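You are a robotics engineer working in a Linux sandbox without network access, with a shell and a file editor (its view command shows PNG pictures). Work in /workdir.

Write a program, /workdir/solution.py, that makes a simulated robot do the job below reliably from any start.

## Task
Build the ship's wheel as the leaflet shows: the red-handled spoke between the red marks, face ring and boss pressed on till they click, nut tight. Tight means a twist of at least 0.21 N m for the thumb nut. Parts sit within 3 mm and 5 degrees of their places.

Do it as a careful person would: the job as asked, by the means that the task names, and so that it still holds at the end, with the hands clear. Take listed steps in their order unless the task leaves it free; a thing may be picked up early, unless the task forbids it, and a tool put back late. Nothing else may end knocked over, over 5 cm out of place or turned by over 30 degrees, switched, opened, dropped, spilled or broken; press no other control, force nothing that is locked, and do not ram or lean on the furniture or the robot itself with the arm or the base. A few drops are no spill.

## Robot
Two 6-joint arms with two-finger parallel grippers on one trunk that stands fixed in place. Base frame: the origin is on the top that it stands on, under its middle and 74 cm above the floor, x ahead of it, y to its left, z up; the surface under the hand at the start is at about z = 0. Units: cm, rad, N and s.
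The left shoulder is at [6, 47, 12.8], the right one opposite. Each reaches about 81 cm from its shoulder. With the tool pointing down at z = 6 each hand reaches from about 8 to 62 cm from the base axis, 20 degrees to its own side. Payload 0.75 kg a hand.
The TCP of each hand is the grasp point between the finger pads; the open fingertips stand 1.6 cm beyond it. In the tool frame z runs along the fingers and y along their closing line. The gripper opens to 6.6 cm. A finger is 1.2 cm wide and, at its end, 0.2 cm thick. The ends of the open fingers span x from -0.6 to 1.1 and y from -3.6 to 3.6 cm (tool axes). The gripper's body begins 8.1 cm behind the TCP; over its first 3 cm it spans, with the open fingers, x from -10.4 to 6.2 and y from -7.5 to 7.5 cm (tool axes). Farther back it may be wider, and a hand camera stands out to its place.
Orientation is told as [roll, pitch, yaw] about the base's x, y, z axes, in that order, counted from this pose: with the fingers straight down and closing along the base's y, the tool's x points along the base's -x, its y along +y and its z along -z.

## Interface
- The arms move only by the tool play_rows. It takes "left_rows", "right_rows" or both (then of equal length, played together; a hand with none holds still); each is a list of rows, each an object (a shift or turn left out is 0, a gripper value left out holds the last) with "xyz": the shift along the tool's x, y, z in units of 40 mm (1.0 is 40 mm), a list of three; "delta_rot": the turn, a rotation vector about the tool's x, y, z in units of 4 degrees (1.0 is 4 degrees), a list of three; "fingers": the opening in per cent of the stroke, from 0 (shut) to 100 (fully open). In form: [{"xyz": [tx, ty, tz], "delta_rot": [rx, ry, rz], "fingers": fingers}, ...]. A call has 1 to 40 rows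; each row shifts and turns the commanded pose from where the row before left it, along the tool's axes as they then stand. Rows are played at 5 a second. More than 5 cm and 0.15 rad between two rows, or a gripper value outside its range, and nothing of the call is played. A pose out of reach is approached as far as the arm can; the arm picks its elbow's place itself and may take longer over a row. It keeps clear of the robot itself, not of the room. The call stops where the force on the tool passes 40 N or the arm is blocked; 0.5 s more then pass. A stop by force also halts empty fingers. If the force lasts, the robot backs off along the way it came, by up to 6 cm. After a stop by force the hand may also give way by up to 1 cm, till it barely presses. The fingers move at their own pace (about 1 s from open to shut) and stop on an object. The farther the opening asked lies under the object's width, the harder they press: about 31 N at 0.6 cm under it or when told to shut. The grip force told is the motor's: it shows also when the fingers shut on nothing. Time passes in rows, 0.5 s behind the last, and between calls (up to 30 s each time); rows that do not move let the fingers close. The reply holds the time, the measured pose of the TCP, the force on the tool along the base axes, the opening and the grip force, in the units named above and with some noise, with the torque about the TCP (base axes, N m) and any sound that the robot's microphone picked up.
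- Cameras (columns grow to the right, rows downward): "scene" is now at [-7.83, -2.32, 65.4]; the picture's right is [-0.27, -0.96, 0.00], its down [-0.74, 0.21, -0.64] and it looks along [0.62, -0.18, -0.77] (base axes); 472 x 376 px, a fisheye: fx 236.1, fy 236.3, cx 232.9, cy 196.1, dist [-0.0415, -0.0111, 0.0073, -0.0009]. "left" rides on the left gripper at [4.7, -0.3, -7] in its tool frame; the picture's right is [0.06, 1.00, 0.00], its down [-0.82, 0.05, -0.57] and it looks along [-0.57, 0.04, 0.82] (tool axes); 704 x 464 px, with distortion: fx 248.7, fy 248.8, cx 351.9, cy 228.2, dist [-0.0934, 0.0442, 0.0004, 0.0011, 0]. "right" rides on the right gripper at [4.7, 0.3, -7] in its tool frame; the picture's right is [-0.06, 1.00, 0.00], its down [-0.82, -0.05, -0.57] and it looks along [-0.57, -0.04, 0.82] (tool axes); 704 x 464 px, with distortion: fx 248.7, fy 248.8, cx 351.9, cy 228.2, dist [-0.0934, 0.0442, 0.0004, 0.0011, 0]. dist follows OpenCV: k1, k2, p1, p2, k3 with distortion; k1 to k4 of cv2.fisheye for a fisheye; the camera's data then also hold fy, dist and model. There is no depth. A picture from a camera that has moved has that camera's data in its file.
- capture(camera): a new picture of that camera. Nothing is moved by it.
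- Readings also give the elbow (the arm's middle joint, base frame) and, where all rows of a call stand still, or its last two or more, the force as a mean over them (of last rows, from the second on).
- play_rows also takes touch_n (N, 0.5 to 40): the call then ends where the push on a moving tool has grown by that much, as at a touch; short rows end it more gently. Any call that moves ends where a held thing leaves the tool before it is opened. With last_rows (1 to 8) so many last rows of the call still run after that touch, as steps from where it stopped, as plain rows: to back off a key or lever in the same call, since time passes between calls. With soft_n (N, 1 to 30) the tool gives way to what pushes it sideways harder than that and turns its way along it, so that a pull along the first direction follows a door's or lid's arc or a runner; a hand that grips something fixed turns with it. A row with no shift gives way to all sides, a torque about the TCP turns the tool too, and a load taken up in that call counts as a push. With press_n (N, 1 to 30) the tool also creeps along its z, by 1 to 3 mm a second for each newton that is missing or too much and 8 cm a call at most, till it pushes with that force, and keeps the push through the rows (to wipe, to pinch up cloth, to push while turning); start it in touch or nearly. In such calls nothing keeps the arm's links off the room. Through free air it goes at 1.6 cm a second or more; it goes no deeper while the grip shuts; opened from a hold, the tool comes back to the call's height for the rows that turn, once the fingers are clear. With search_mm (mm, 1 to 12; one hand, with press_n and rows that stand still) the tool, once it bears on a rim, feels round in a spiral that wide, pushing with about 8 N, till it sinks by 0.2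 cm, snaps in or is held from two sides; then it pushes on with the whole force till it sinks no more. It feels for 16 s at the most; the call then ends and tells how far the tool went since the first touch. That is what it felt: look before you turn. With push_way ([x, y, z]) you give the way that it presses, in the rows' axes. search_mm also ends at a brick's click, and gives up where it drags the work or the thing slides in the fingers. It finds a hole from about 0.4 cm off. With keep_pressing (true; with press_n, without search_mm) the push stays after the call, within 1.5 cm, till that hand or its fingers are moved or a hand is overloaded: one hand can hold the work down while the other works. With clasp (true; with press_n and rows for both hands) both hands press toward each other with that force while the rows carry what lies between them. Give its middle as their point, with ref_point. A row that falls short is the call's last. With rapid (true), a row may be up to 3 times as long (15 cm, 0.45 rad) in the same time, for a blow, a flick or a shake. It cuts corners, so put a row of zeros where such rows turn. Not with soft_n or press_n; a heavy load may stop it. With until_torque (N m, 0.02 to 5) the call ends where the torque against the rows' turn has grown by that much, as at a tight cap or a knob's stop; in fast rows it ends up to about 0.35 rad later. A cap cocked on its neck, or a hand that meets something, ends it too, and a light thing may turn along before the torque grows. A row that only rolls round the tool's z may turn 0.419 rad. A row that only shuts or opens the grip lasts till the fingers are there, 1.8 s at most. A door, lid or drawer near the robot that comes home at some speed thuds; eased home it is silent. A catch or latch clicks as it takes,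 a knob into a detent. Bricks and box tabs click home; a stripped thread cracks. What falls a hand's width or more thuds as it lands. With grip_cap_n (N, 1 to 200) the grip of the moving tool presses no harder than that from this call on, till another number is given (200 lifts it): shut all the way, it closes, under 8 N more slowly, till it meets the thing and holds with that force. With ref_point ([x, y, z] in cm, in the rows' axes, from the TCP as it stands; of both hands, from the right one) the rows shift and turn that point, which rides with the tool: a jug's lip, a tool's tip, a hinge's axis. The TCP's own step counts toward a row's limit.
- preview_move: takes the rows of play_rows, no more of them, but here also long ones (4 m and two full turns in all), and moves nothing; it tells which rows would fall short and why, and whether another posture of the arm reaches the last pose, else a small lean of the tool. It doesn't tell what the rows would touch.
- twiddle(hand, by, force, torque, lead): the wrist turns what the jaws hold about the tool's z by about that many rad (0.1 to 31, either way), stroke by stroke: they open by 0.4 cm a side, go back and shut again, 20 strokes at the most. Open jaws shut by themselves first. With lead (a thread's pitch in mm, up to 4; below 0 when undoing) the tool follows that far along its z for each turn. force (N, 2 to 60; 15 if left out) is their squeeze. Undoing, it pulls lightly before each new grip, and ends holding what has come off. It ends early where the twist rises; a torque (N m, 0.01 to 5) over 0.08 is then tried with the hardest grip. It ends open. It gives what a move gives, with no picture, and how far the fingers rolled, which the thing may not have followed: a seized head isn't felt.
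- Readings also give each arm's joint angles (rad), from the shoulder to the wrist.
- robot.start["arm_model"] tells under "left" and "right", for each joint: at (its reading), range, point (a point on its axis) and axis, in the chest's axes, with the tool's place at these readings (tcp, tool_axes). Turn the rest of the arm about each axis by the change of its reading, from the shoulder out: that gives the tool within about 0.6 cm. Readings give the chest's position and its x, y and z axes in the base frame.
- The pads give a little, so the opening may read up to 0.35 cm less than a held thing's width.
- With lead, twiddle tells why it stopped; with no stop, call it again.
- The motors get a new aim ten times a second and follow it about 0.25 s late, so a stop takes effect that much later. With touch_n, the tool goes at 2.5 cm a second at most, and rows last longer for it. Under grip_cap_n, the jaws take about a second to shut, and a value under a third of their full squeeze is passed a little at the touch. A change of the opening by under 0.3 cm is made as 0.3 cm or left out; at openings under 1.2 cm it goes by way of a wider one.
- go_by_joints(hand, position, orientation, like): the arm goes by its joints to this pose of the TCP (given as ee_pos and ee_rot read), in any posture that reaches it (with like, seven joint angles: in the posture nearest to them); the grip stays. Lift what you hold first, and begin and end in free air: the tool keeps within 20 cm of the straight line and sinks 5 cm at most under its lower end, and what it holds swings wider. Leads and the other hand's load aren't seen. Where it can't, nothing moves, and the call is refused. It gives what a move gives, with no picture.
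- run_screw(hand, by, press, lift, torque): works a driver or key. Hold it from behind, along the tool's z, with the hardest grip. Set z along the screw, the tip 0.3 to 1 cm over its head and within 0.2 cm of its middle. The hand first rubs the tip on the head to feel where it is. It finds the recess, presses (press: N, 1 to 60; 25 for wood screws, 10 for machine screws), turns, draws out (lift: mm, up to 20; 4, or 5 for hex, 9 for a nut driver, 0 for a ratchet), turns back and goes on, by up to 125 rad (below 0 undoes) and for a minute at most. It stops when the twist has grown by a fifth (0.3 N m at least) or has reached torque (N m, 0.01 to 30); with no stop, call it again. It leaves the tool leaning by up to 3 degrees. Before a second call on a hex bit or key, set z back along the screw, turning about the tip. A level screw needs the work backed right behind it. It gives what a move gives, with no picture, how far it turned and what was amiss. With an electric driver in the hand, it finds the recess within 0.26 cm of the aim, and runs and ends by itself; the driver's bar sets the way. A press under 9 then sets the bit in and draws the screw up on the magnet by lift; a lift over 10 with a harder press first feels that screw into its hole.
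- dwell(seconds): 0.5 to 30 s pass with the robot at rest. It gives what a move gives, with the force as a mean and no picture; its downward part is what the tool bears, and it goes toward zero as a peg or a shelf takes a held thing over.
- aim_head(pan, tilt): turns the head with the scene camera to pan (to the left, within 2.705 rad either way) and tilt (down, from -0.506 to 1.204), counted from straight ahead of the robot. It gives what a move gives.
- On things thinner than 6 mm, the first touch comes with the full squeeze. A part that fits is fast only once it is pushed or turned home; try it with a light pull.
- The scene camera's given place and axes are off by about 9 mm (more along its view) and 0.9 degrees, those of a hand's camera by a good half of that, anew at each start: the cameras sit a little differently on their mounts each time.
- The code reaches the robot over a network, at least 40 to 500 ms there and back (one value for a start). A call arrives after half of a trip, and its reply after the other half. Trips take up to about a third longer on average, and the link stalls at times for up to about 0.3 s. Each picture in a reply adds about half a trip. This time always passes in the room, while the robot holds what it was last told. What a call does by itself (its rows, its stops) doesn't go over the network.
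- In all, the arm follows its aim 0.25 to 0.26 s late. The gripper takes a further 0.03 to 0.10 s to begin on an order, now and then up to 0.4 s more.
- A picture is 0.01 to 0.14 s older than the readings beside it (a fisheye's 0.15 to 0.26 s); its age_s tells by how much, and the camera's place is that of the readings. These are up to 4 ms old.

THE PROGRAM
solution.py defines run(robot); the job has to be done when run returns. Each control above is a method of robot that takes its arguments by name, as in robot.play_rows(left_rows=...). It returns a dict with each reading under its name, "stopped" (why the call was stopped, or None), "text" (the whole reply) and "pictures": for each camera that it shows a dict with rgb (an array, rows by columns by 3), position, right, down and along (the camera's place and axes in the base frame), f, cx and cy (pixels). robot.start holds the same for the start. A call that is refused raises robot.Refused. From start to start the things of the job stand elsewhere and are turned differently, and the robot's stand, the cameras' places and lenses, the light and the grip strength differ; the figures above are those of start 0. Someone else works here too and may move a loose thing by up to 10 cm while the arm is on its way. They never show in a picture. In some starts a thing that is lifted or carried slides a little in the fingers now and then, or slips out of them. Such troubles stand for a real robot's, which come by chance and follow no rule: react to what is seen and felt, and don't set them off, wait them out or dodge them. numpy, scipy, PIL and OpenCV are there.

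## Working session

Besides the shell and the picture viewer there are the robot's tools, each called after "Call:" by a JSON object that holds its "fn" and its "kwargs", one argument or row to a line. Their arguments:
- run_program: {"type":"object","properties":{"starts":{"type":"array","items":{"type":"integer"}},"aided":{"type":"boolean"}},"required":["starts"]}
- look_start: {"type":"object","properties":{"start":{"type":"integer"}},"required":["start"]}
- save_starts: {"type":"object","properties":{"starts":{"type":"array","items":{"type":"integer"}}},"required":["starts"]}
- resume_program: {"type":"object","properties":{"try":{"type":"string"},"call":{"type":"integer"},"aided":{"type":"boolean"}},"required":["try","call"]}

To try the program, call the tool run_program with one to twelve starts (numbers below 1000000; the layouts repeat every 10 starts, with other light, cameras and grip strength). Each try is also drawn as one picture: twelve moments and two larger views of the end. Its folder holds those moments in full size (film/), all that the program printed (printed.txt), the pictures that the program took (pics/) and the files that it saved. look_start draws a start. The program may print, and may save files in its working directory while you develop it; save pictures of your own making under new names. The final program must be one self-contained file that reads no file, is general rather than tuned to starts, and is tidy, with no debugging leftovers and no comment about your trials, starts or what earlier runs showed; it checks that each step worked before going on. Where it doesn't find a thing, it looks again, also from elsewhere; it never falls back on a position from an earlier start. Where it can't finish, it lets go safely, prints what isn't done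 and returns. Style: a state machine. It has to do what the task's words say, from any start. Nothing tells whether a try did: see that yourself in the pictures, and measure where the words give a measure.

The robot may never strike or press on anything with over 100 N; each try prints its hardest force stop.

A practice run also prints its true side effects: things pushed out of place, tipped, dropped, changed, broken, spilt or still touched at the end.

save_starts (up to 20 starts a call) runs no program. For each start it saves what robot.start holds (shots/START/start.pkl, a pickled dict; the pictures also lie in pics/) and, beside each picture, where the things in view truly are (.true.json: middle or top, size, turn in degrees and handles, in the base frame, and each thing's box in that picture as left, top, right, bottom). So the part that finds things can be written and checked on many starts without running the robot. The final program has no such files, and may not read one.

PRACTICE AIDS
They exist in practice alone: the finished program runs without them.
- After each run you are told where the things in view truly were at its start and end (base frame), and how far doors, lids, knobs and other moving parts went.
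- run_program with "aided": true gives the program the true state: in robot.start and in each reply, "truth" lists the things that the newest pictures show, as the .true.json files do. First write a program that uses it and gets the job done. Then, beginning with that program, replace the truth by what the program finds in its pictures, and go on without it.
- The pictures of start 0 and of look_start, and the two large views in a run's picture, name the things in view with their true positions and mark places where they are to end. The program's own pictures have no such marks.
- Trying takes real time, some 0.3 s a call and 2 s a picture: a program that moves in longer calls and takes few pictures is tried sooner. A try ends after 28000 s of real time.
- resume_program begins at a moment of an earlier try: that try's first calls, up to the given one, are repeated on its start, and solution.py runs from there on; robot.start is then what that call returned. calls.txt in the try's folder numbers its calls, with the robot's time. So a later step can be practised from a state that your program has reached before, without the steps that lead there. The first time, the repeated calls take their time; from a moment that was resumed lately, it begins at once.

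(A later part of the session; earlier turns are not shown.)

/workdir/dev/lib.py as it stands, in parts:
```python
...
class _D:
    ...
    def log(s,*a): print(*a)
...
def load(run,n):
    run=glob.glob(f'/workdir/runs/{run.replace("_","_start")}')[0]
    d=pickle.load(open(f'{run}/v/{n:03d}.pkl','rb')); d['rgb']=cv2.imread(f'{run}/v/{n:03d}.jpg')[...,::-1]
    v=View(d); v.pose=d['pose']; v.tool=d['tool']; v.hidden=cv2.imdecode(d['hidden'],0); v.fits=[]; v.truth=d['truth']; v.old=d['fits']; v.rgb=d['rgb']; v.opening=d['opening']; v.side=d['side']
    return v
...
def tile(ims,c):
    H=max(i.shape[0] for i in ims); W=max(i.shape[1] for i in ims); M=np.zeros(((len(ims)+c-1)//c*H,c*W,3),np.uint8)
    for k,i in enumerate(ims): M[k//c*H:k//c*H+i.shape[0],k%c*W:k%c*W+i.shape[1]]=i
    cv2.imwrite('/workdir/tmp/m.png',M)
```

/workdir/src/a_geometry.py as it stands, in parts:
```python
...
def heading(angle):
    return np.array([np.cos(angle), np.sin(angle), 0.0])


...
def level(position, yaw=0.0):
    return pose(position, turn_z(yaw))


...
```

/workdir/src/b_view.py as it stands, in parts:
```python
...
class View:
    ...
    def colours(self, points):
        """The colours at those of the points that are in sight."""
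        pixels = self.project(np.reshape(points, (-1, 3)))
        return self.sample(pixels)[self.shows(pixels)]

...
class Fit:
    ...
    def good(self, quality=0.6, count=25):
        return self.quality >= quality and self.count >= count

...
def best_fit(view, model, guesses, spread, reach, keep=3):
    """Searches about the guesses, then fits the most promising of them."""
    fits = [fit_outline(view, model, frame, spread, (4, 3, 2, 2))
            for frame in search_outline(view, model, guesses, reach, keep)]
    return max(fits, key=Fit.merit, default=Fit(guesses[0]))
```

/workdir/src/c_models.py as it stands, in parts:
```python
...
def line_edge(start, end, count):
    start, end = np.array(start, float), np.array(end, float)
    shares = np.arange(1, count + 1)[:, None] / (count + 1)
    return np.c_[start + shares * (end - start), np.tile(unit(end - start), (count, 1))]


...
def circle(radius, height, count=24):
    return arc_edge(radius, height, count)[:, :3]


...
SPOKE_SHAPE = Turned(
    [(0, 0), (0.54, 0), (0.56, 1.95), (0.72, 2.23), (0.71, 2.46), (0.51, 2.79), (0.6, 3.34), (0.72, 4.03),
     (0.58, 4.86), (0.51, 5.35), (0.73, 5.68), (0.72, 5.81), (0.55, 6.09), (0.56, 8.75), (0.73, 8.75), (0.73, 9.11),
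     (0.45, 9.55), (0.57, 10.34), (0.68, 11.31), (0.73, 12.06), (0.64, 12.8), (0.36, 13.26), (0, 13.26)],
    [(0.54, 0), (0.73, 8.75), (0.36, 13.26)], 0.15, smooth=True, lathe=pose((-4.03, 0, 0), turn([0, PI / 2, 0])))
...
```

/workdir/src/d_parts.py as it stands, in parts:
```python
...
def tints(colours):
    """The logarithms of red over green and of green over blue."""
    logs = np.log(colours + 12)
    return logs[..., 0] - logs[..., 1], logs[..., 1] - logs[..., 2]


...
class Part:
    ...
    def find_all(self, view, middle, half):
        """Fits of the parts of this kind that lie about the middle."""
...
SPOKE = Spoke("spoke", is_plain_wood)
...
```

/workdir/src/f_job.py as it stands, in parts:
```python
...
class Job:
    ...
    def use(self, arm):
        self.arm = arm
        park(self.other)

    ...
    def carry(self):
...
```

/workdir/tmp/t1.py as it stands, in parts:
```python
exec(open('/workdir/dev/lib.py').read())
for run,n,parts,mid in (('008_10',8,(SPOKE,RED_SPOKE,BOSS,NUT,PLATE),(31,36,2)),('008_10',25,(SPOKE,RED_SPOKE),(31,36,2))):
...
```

View /workdir/tmp/m.png

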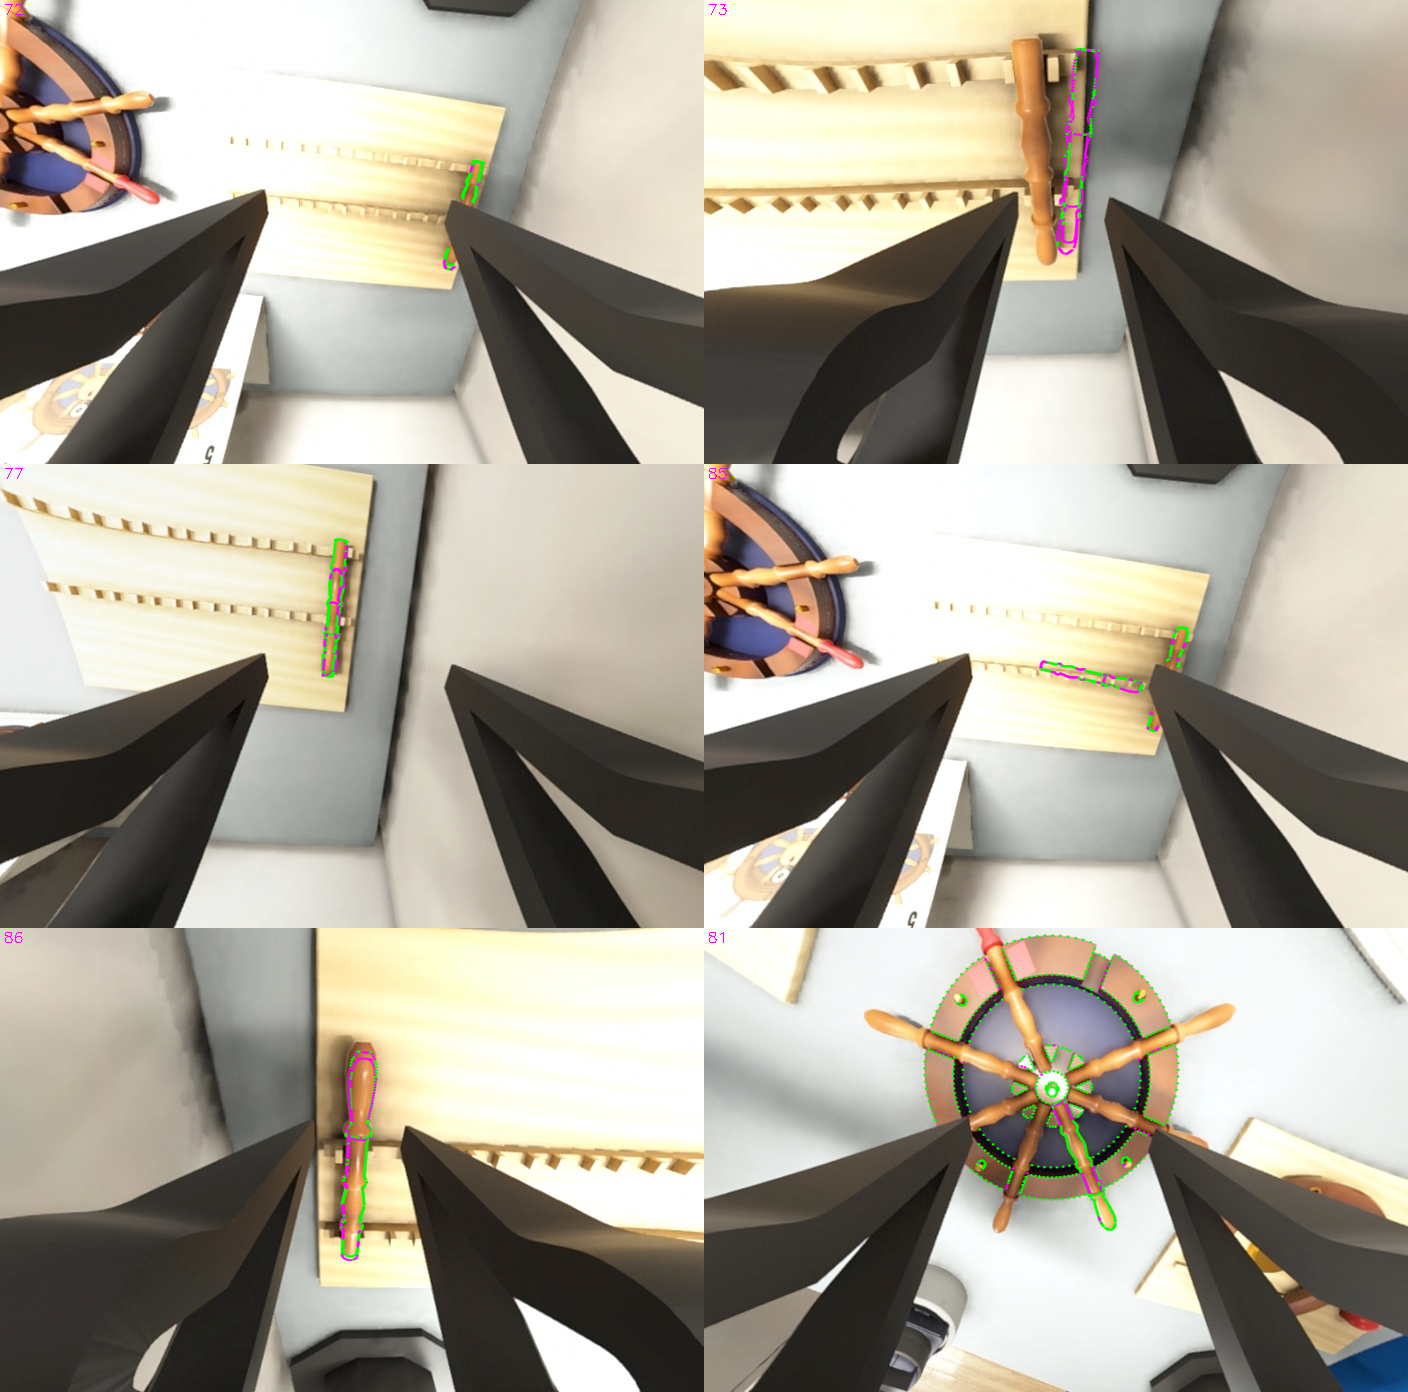

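```bash
cd /workdir; python3 dev/show.py 014_25 15 16 24 63 76 77 93 112 -s 1 -c 2 -f 2
```

```text
(no output)
```

View /workdir/tmp/m.png

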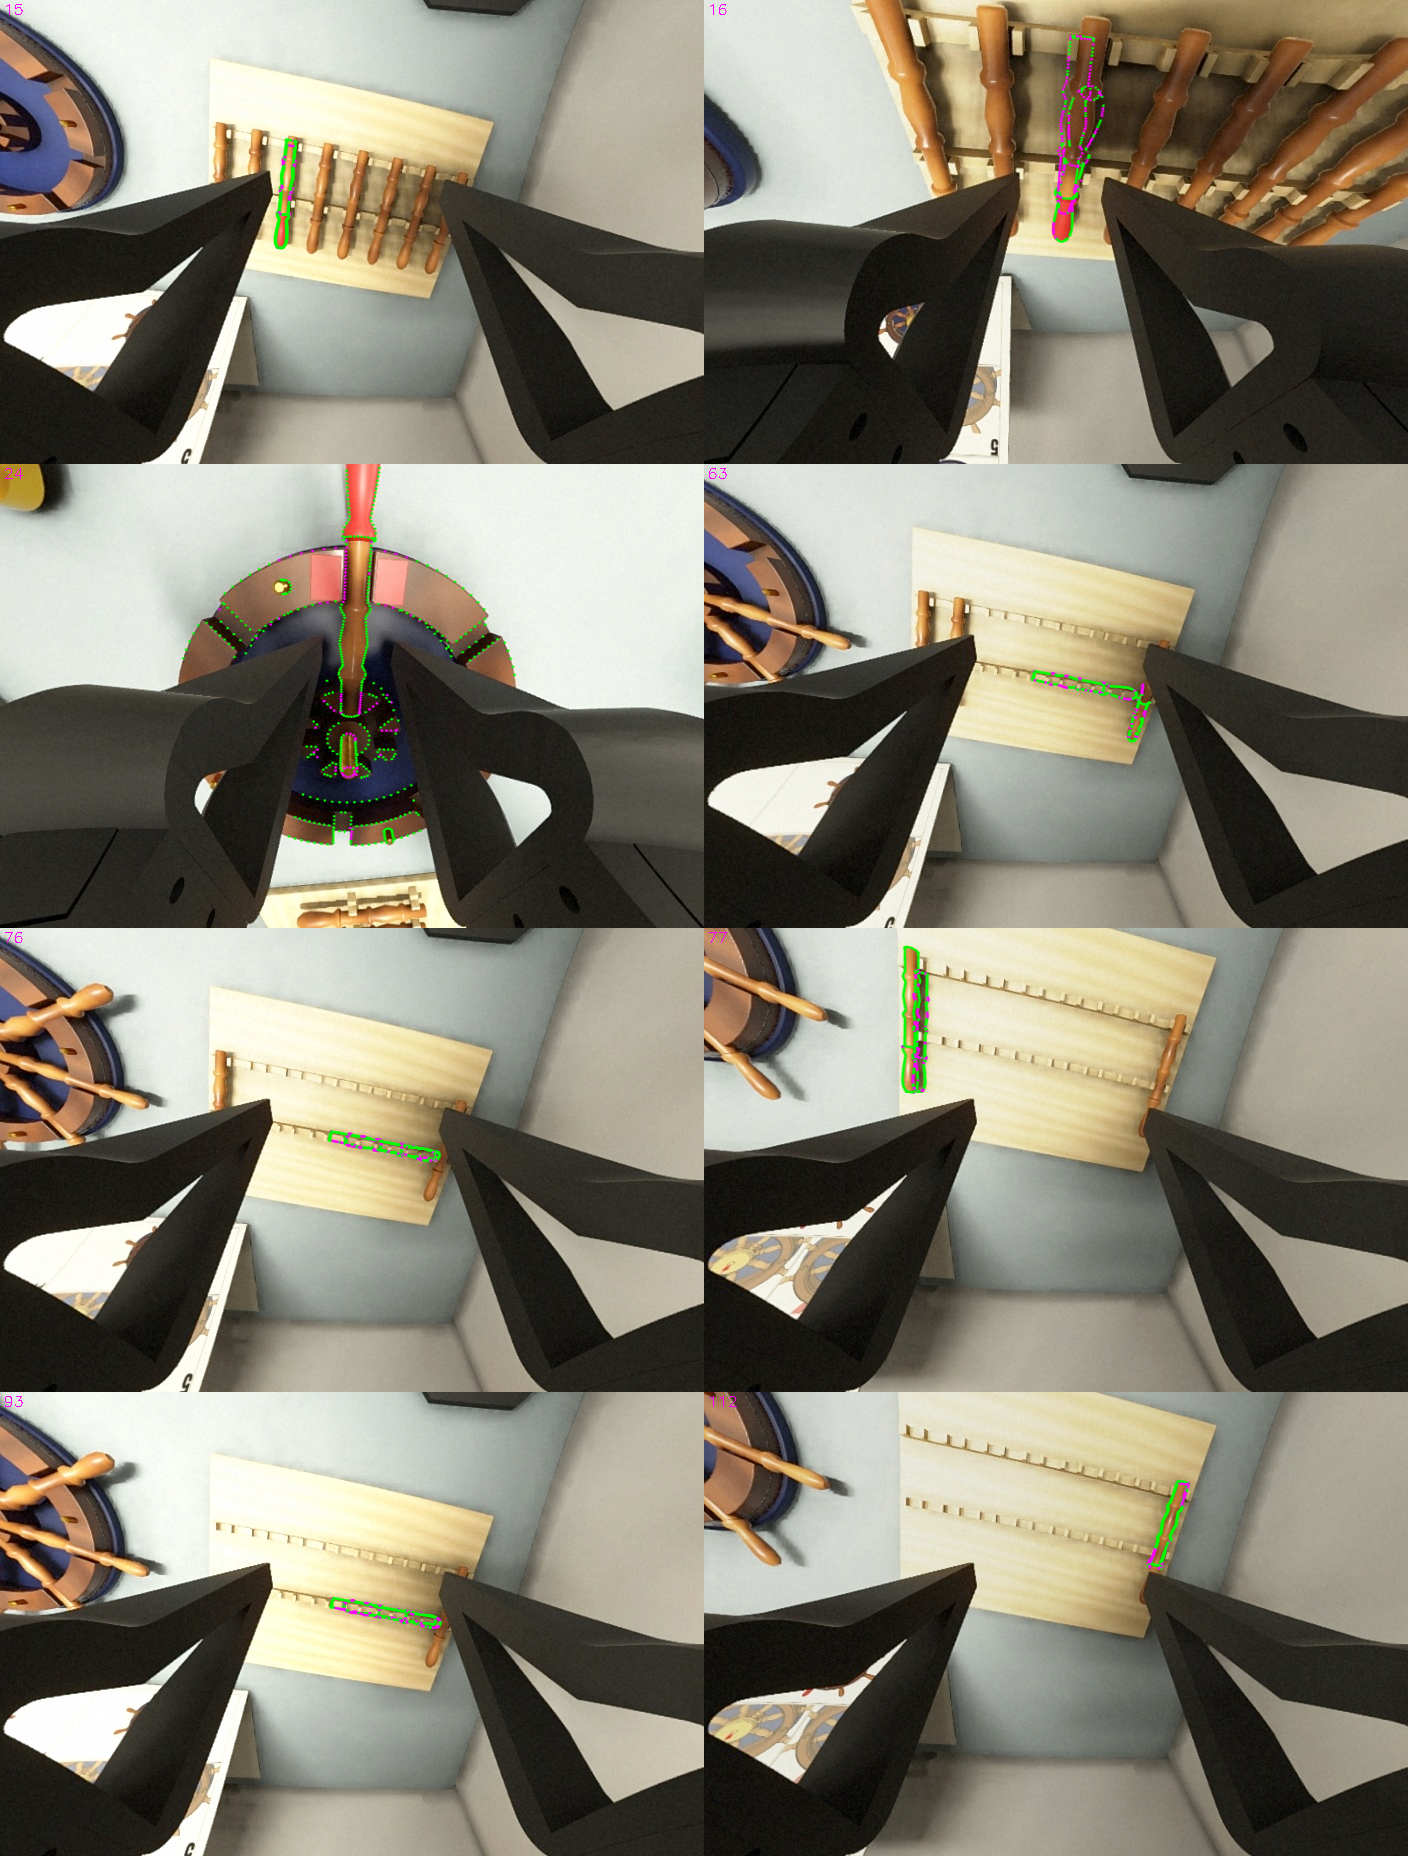

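```bash
cd /workdir; python3 dev/show.py 014_26 68 69 82 83 84 85 98 99 -s 1 -c 2 -f 1; sed -n 296,314p runs/014_start26/log.txt | cut -c1-200; grep -n -B7 "TROUBLE" runs/014_start27/log.txt | cut -c1-200
```

```text
[251 573 v80] wheel 0.655 261 [-0.3  0.3  0.3  0.1  0.2  0.1] T[34.9, 1.8, 3.1] 157/0
[251 573 v80]   off [-1.2 -0.3 -1.2  0.1  1.  -0.1] T[-2.8, 7.3, 2.7] 21/91
[251 573 v80] == release spoke 7 left
[254 580 v80] == check spoke 7 left
[255 580 v81] wheel 0.75 380 [ 0.7 -0.4 -0.3 -0.1 -0.3  0. ] T[34.9, 1.8, 3.1] 157/0
[255 580 v81] in place? spoke 0.746 177 [-1.3 -0.8 -0.2 -0.   0.4 -0. ] T[-2.8, 7.3, 2.6] 21/90
[255 580 v81] == fasten spoke 7 left
[255 580 v81] == find_part spoke 6 left
[259 589 v82] found [(0.69, [27.0, 40.2, 2.3])]
[259 589 v82] == plan_grasp spoke 6 left
[259 589 v82] grasp left 0.166 [-0.  0. -1.] 0.0
[259 589 v82] == approach spoke 6 left
[262 602 v83] lying 0.561 198 [27.052 41.917  1.399] [17.3 -0.9 -8.6 -0.1 22.4 -0.6]
[262 602 v83] == plan_grasp spoke 6 left
[262 602 v83] grasp left 0.29 [ 0.003 -0.381 -0.924] 0.391
[262 602 v83] == approach spoke 6 left
[266 616 v84] lying 0.59 134 [27.268 42.027 -0.196] [  7.1  -2.1 -14.3  -0.5 -44.8   1.7]
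[268 621 v85] lying 0.489 237 [26.989 41.479  0.586] [-2.   2.8  9.3  0.4 44.8 -0.4]
[268 621 v85] !! TROUBLE it is not where it was
246-[209 442 v66] == fasten spoke 7 left
247-[209 442 v66] == find_part spoke 6 left
248-[213 452 v67] found [(0.59, [29.2, 24.0, 0.2]), (0.56, [24.3, 25.2, 1.7])]
249-[213 452 v67] == plan_grasp spoke 6 left
250-[213 452 v67] grasp left 0.179 [ 0.198 -0.011 -0.98 ] 0.2
251-[213 452 v67] == approach spoke 6 left
252-[216 469 v68] lying 0.354 237 [29.494 24.044 -0.628] [-1.1 -0.4 -9.  -0.   0.5 -0.9]
253:[216 469 v68] !! TROUBLE it is not where it was
```

View /workdir/tmp/m.png

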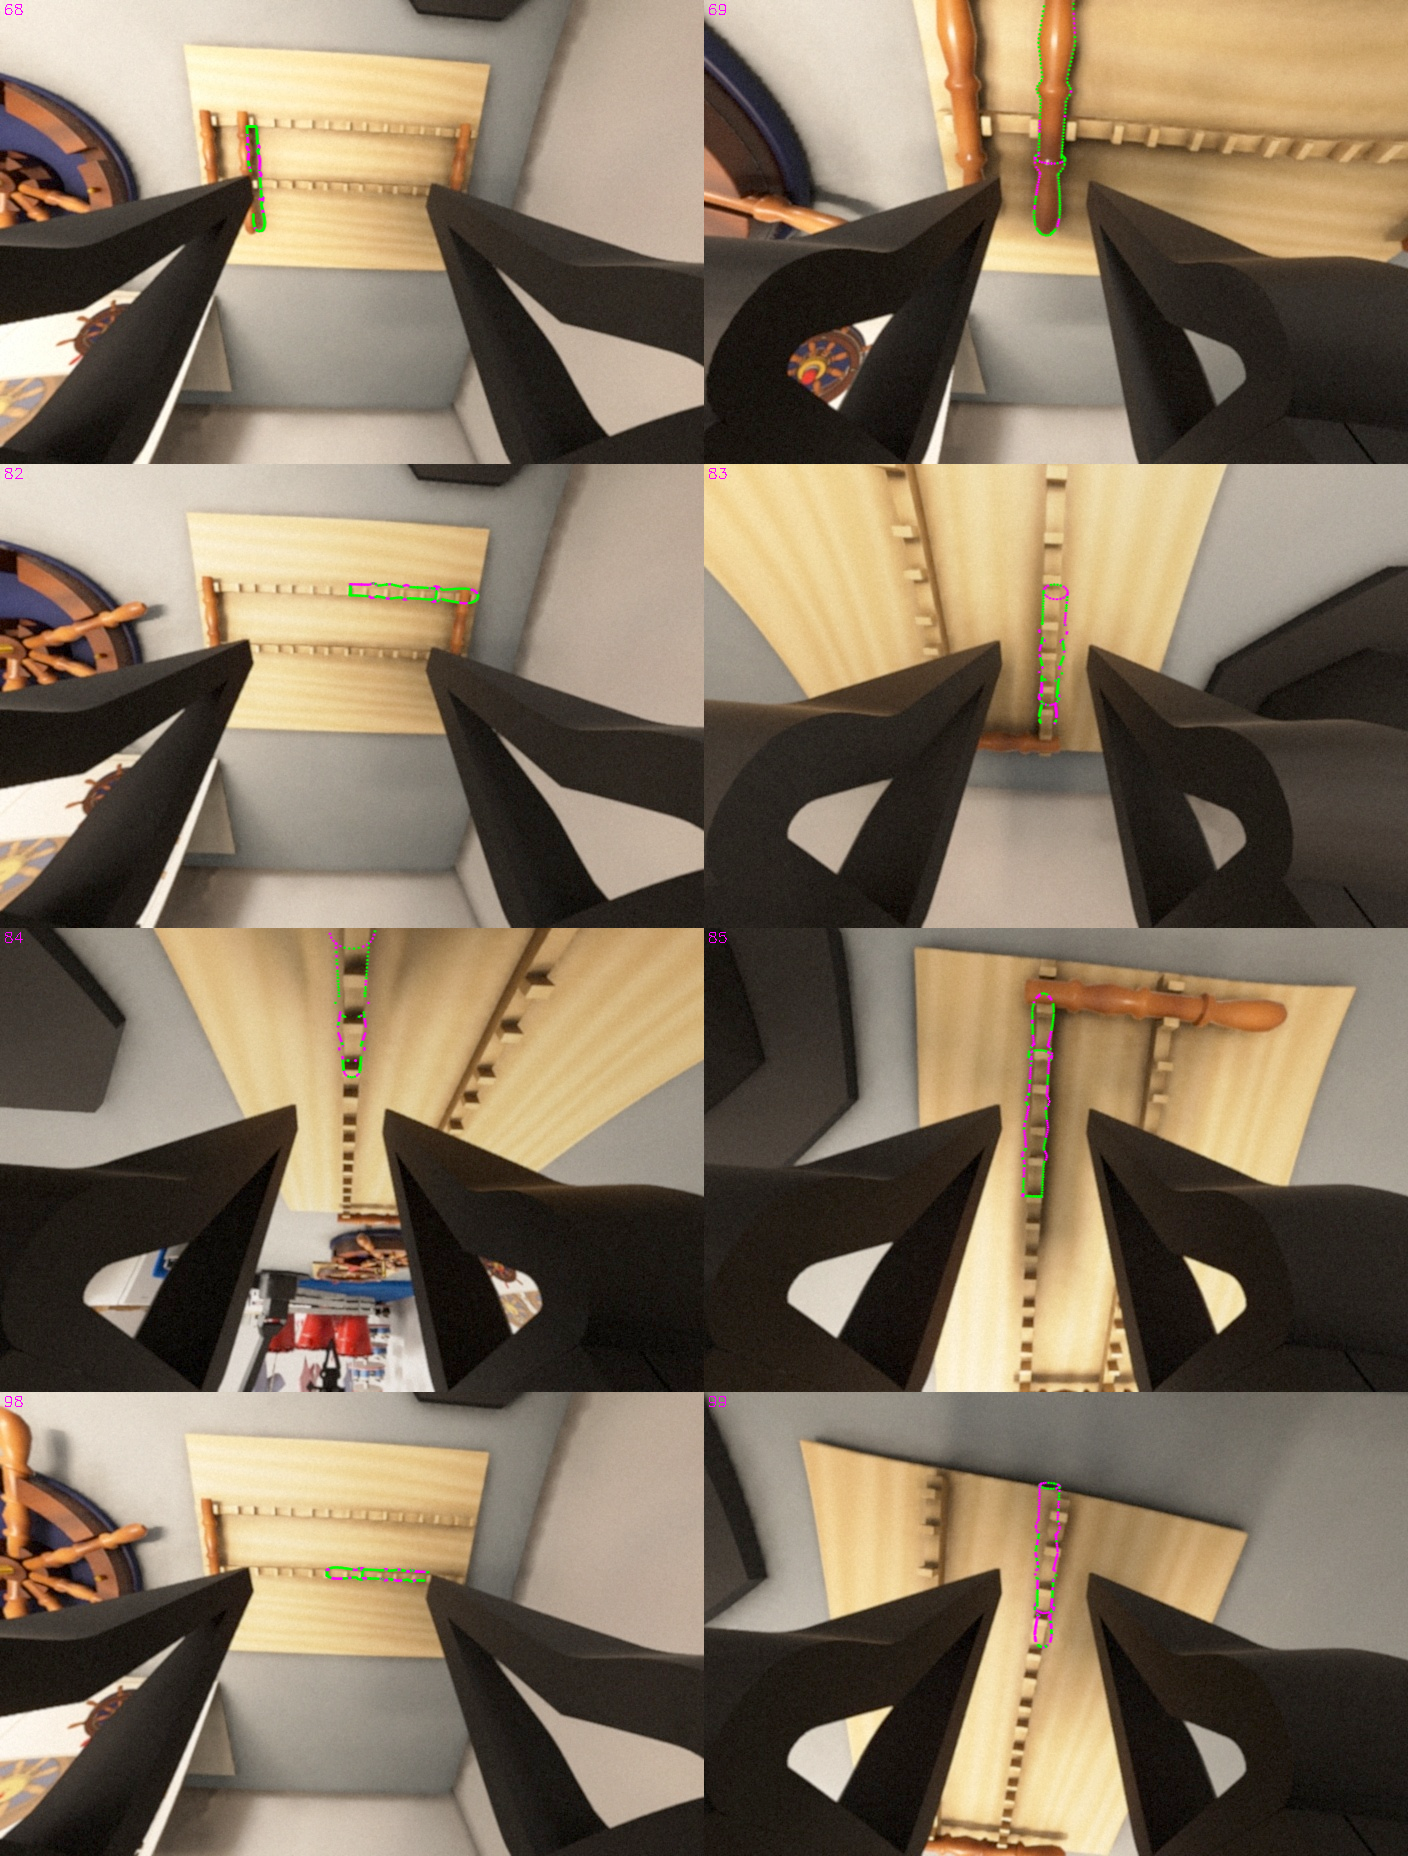

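```bash
cd /workdir; export OMP_NUM_THREADS=1 OPENBLAS_NUM_THREADS=1; cat > dev/col1.py <<'E'
exec(open('/workdir/dev/lib.py').read())
import re
v=load('014_26',82); print(v.truth[0]); print([t for t in v.truth if 'spoke' in t['name']][:3]); print(set(t['name'] for t in v.truth))
t0=time.time(); f=SPOKE.find_all(v,np.array([31,36,2.]),20); print(time.time()-t0)
for run in ['014_22','014_23','014_24','014_25','014_26','014_27','013_1','013_19','012_13']:
    L=open(glob.glob('/workdir/runs/'+run.replace('_','_start'))[0]+'/log.txt').read().split('\n')
    part=None; far=[]
    for l in L:
        m=re.match(r'\[\d+ \d+ v(\d+)\] (.*)',l)
        if not m: continue
        if m[2].startswith('== '): part=m[2]
        if m[2].startswith('found') and 'spoke' in part: far.append(int(m[1]))
    print(run,far)
E
python3 dev/col1.py
```

```text
{'name': 'wheel back', 'centre': [34.9, 1.8, 3.1], 'size': [20.0, 20.0, 6.2], 'yaw': 157.0, 'tilt': 0, 'foot_top_z': [0.0, 6.2]}
[{'name': 'red handled spoke', 'centre': [31.8, -5.4, 2.6], 'size': [1.5, 1.5, 13.1], 'yaw': 157.0, 'tilt': 90, 'foot_top_z': [1.7, 3.5]}, {'name': 'spoke', 'centre': [32.1, 9.1, 2.6], 'size': [1.5, 1.5, 13.1], 'yaw': 21.0, 'tilt': 90, 'foot_top_z': [1.7, 3.5]}, {'name': 'spoke', 'centre': [33.1, 22.1, 2.3], 'size': [1.5, 1.5, 13.1], 'yaw': -89.0, 'tilt': 90, 'foot_top_z': [1.4, 3.2]}]
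{'red boss', 'spoke', 'red handled spoke', 'face ring', 'hub plate', 'thumb nut', 'wheel parts board', 'wheel back'}
6.309279203414917
014_22 [15, 24, 31, 37, 43, 53, 63, 64, 72, 77, 85, 90, 109, 110, 111, 112, 113, 114]
014_23 [15, 23, 41, 50, 58, 64, 65, 74, 75, 85, 86]
014_24 [15, 25, 31, 38, 45, 52, 60, 67]
014_25 [15, 19, 27, 35, 46, 55, 63, 68, 69, 76, 77, 83, 93, 103, 111, 112, 122, 123]
014_26 [15, 26, 38, 49, 57, 68, 73, 82, 89, 98, 104, 105, 106]
014_27 [15, 23, 30, 39, 47, 56, 67, 72, 81]
013_1 []
013_19 []
012_13 []
```

```bash
cd /workdir; export OMP_NUM_THREADS=1 OPENBLAS_NUM_THREADS=1; cat >> dev/lib.py <<'E'
def true_spokes(v):
    return [(t['name'],level(np.array(t['centre'])-2.55*heading(np.radians(t['yaw']+90)),np.radians(t['yaw']+90))) for t in v.truth if 'spoke' in t['name']]
import re
def logged(run,what,part=''):
    out=[]; state=''
    for l in open(glob.glob('/workdir/runs/'+run.replace('_','_start'))[0]+'/log.txt'):
        m=re.match(r'\[\d+ \d+ v(\d+)\] (.*)',l)
        if not m: continue
        if m[2].startswith('== '): state=m[2]
        if m[2].startswith(what) and part in state: out.append(int(m[1]))
    return sorted(set(out))
E
cat > dev/col1.py <<'E'
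exec(open('/workdir/dev/lib.py').read())
import matplotlib; matplotlib.use('Agg'); import matplotlib.pyplot as plt
fig,ax=plt.subplots(2,3,figsize=(15,9))
pts=line_edge((-4,0,0),(4.6,0,0),12)[:,:3]
for a,run in zip(ax.ravel(),['014_22','014_23','014_24','014_25','014_26','014_27']):
    for what,mk in (('found','o'),('lying','s'),('in place?','^')):
      for n in logged(run,what,'spoke')[::2]:
        v=load(run,n)
        for name,f in true_spokes(v):
            fit=best_fit(v,SPOKE_SHAPE,[f],(.3,.3,.1,.001,.01,.02),6,1)
            if not fit.good(.65,100): continue
            c=v.colours(carry(fit.pose,pts))
            if len(c)<5: continue
            r,y=tints(c); onrack=f[2,3]<2.45
            a.plot(np.median(r),np.median(y),mk,color='r' if onrack else 'm',ms=4)
            if onrack:
                for x,col in ((-3.1,'b'),(4.3,'b'),(1,'g')):
                    c=v.colours(carry(fit.pose,[(x,s,-.7) for s in (-2.2,-1.8,-1.4,1.4,1.8,2.2)]))
                    if len(c)>3: r,y=tints(c); a.plot(np.median(r),np.median(y),mk,color=col,ms=3)
        c=v.image[(v.hidden==0)&(v.image.min(2)>70)&(v.image.max(2)<240)]; r,y=tints(c); g=np.hypot(r,y)<.25
        a.plot(np.median(r[g]),np.median(y[g]),'x',color='k')
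    a.set_title(run); a.set_xlim(-.15,1); a.set_ylim(-.15,1); a.grid()
plt.tight_layout(); plt.savefig('tmp/m.png',dpi=80)
E
time python3 dev/col1.py
```

```text
Traceback (most recent call last):
  File "/workdir/dev/col1.py", line 2, in <module>
    import matplotlib; matplotlib.use('Agg'); import matplotlib.pyplot as plt
    ^^^^^^^^^^^^^^^^^
ModuleNotFoundError: No module named 'matplotlib'

real	0m0.993s
user	0m0.873s
sys	0m0.108s
```

```bash
cd /workdir; export OMP_NUM_THREADS=1 OPENBLAS_NUM_THREADS=1; cat >> dev/lib.py <<'E'
class Plot:
    C=dict(r=(0,0,255),m=(255,0,255),b=(255,0,0),g=(0,160,0),k=(0,0,0),c=(200,200,0),y=(0,170,255))
    def __init__(s,title,xr,yr,step=.1,W=440):
        s.im=np.full((W,W,3),255,np.uint8); s.xr,s.yr,s.W=xr,yr,W
        for x in np.arange(np.ceil(xr[0]/step)*step,xr[1],step): cv2.line(s.im,s.p(x,yr[0]),s.p(x,yr[1]),(220,220,220)); cv2.putText(s.im,'%.1f'%x,(s.p(x,0)[0]-8,W-3),0,.33,0)
        for y in np.arange(np.ceil(yr[0]/step)*step,yr[1],step): cv2.line(s.im,s.p(xr[0],y),s.p(xr[1],y),(220,220,220)); cv2.putText(s.im,'%.1f'%y,(0,s.p(0,y)[1]),0,.33,0)
        cv2.putText(s.im,title,(40,14),0,.5,0)
    def p(s,x,y): return int((x-s.xr[0])/(s.xr[1]-s.xr[0])*s.W), int(s.W-(y-s.yr[0])/(s.yr[1]-s.yr[0])*s.W)
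    def plot(s,x,y,mk='o',color='k',ms=3):
        if np.isfinite(x+y): cv2.circle(s.im,s.p(x,y),2,s.C[color],-1) if mk=='o' else cv2.drawMarker(s.im,s.p(x,y),s.C[color],{'s':3,'^':5,'x':1}[mk],6)
E
python3 - <<'E'
s=open('/workdir/dev/col1.py').read()
s=s.replace("import matplotlib; matplotlib.use('Agg'); import matplotlib.pyplot as plt\nfig,ax=plt.subplots(2,3,figsize=(15,9))\n","P=[]\n").replace("for a,run in zip(ax.ravel(),['014_22','014_23','014_24','014_25','014_26','014_27']):","for run in ['014_22','014_23','014_24','014_25','014_26','014_27']:\n    a=Plot(run,(-.15,1),(-.15,1)); P.append(a.im)")
s=s[:s.index("    a.set_title")]+"tile(P,3)\n"
open('/workdir/dev/col1.py','w').write(s)
E
time python3 dev/col1.py
```

```text
real	1m13.450s
user	1m9.105s
sys	0m3.897s
```

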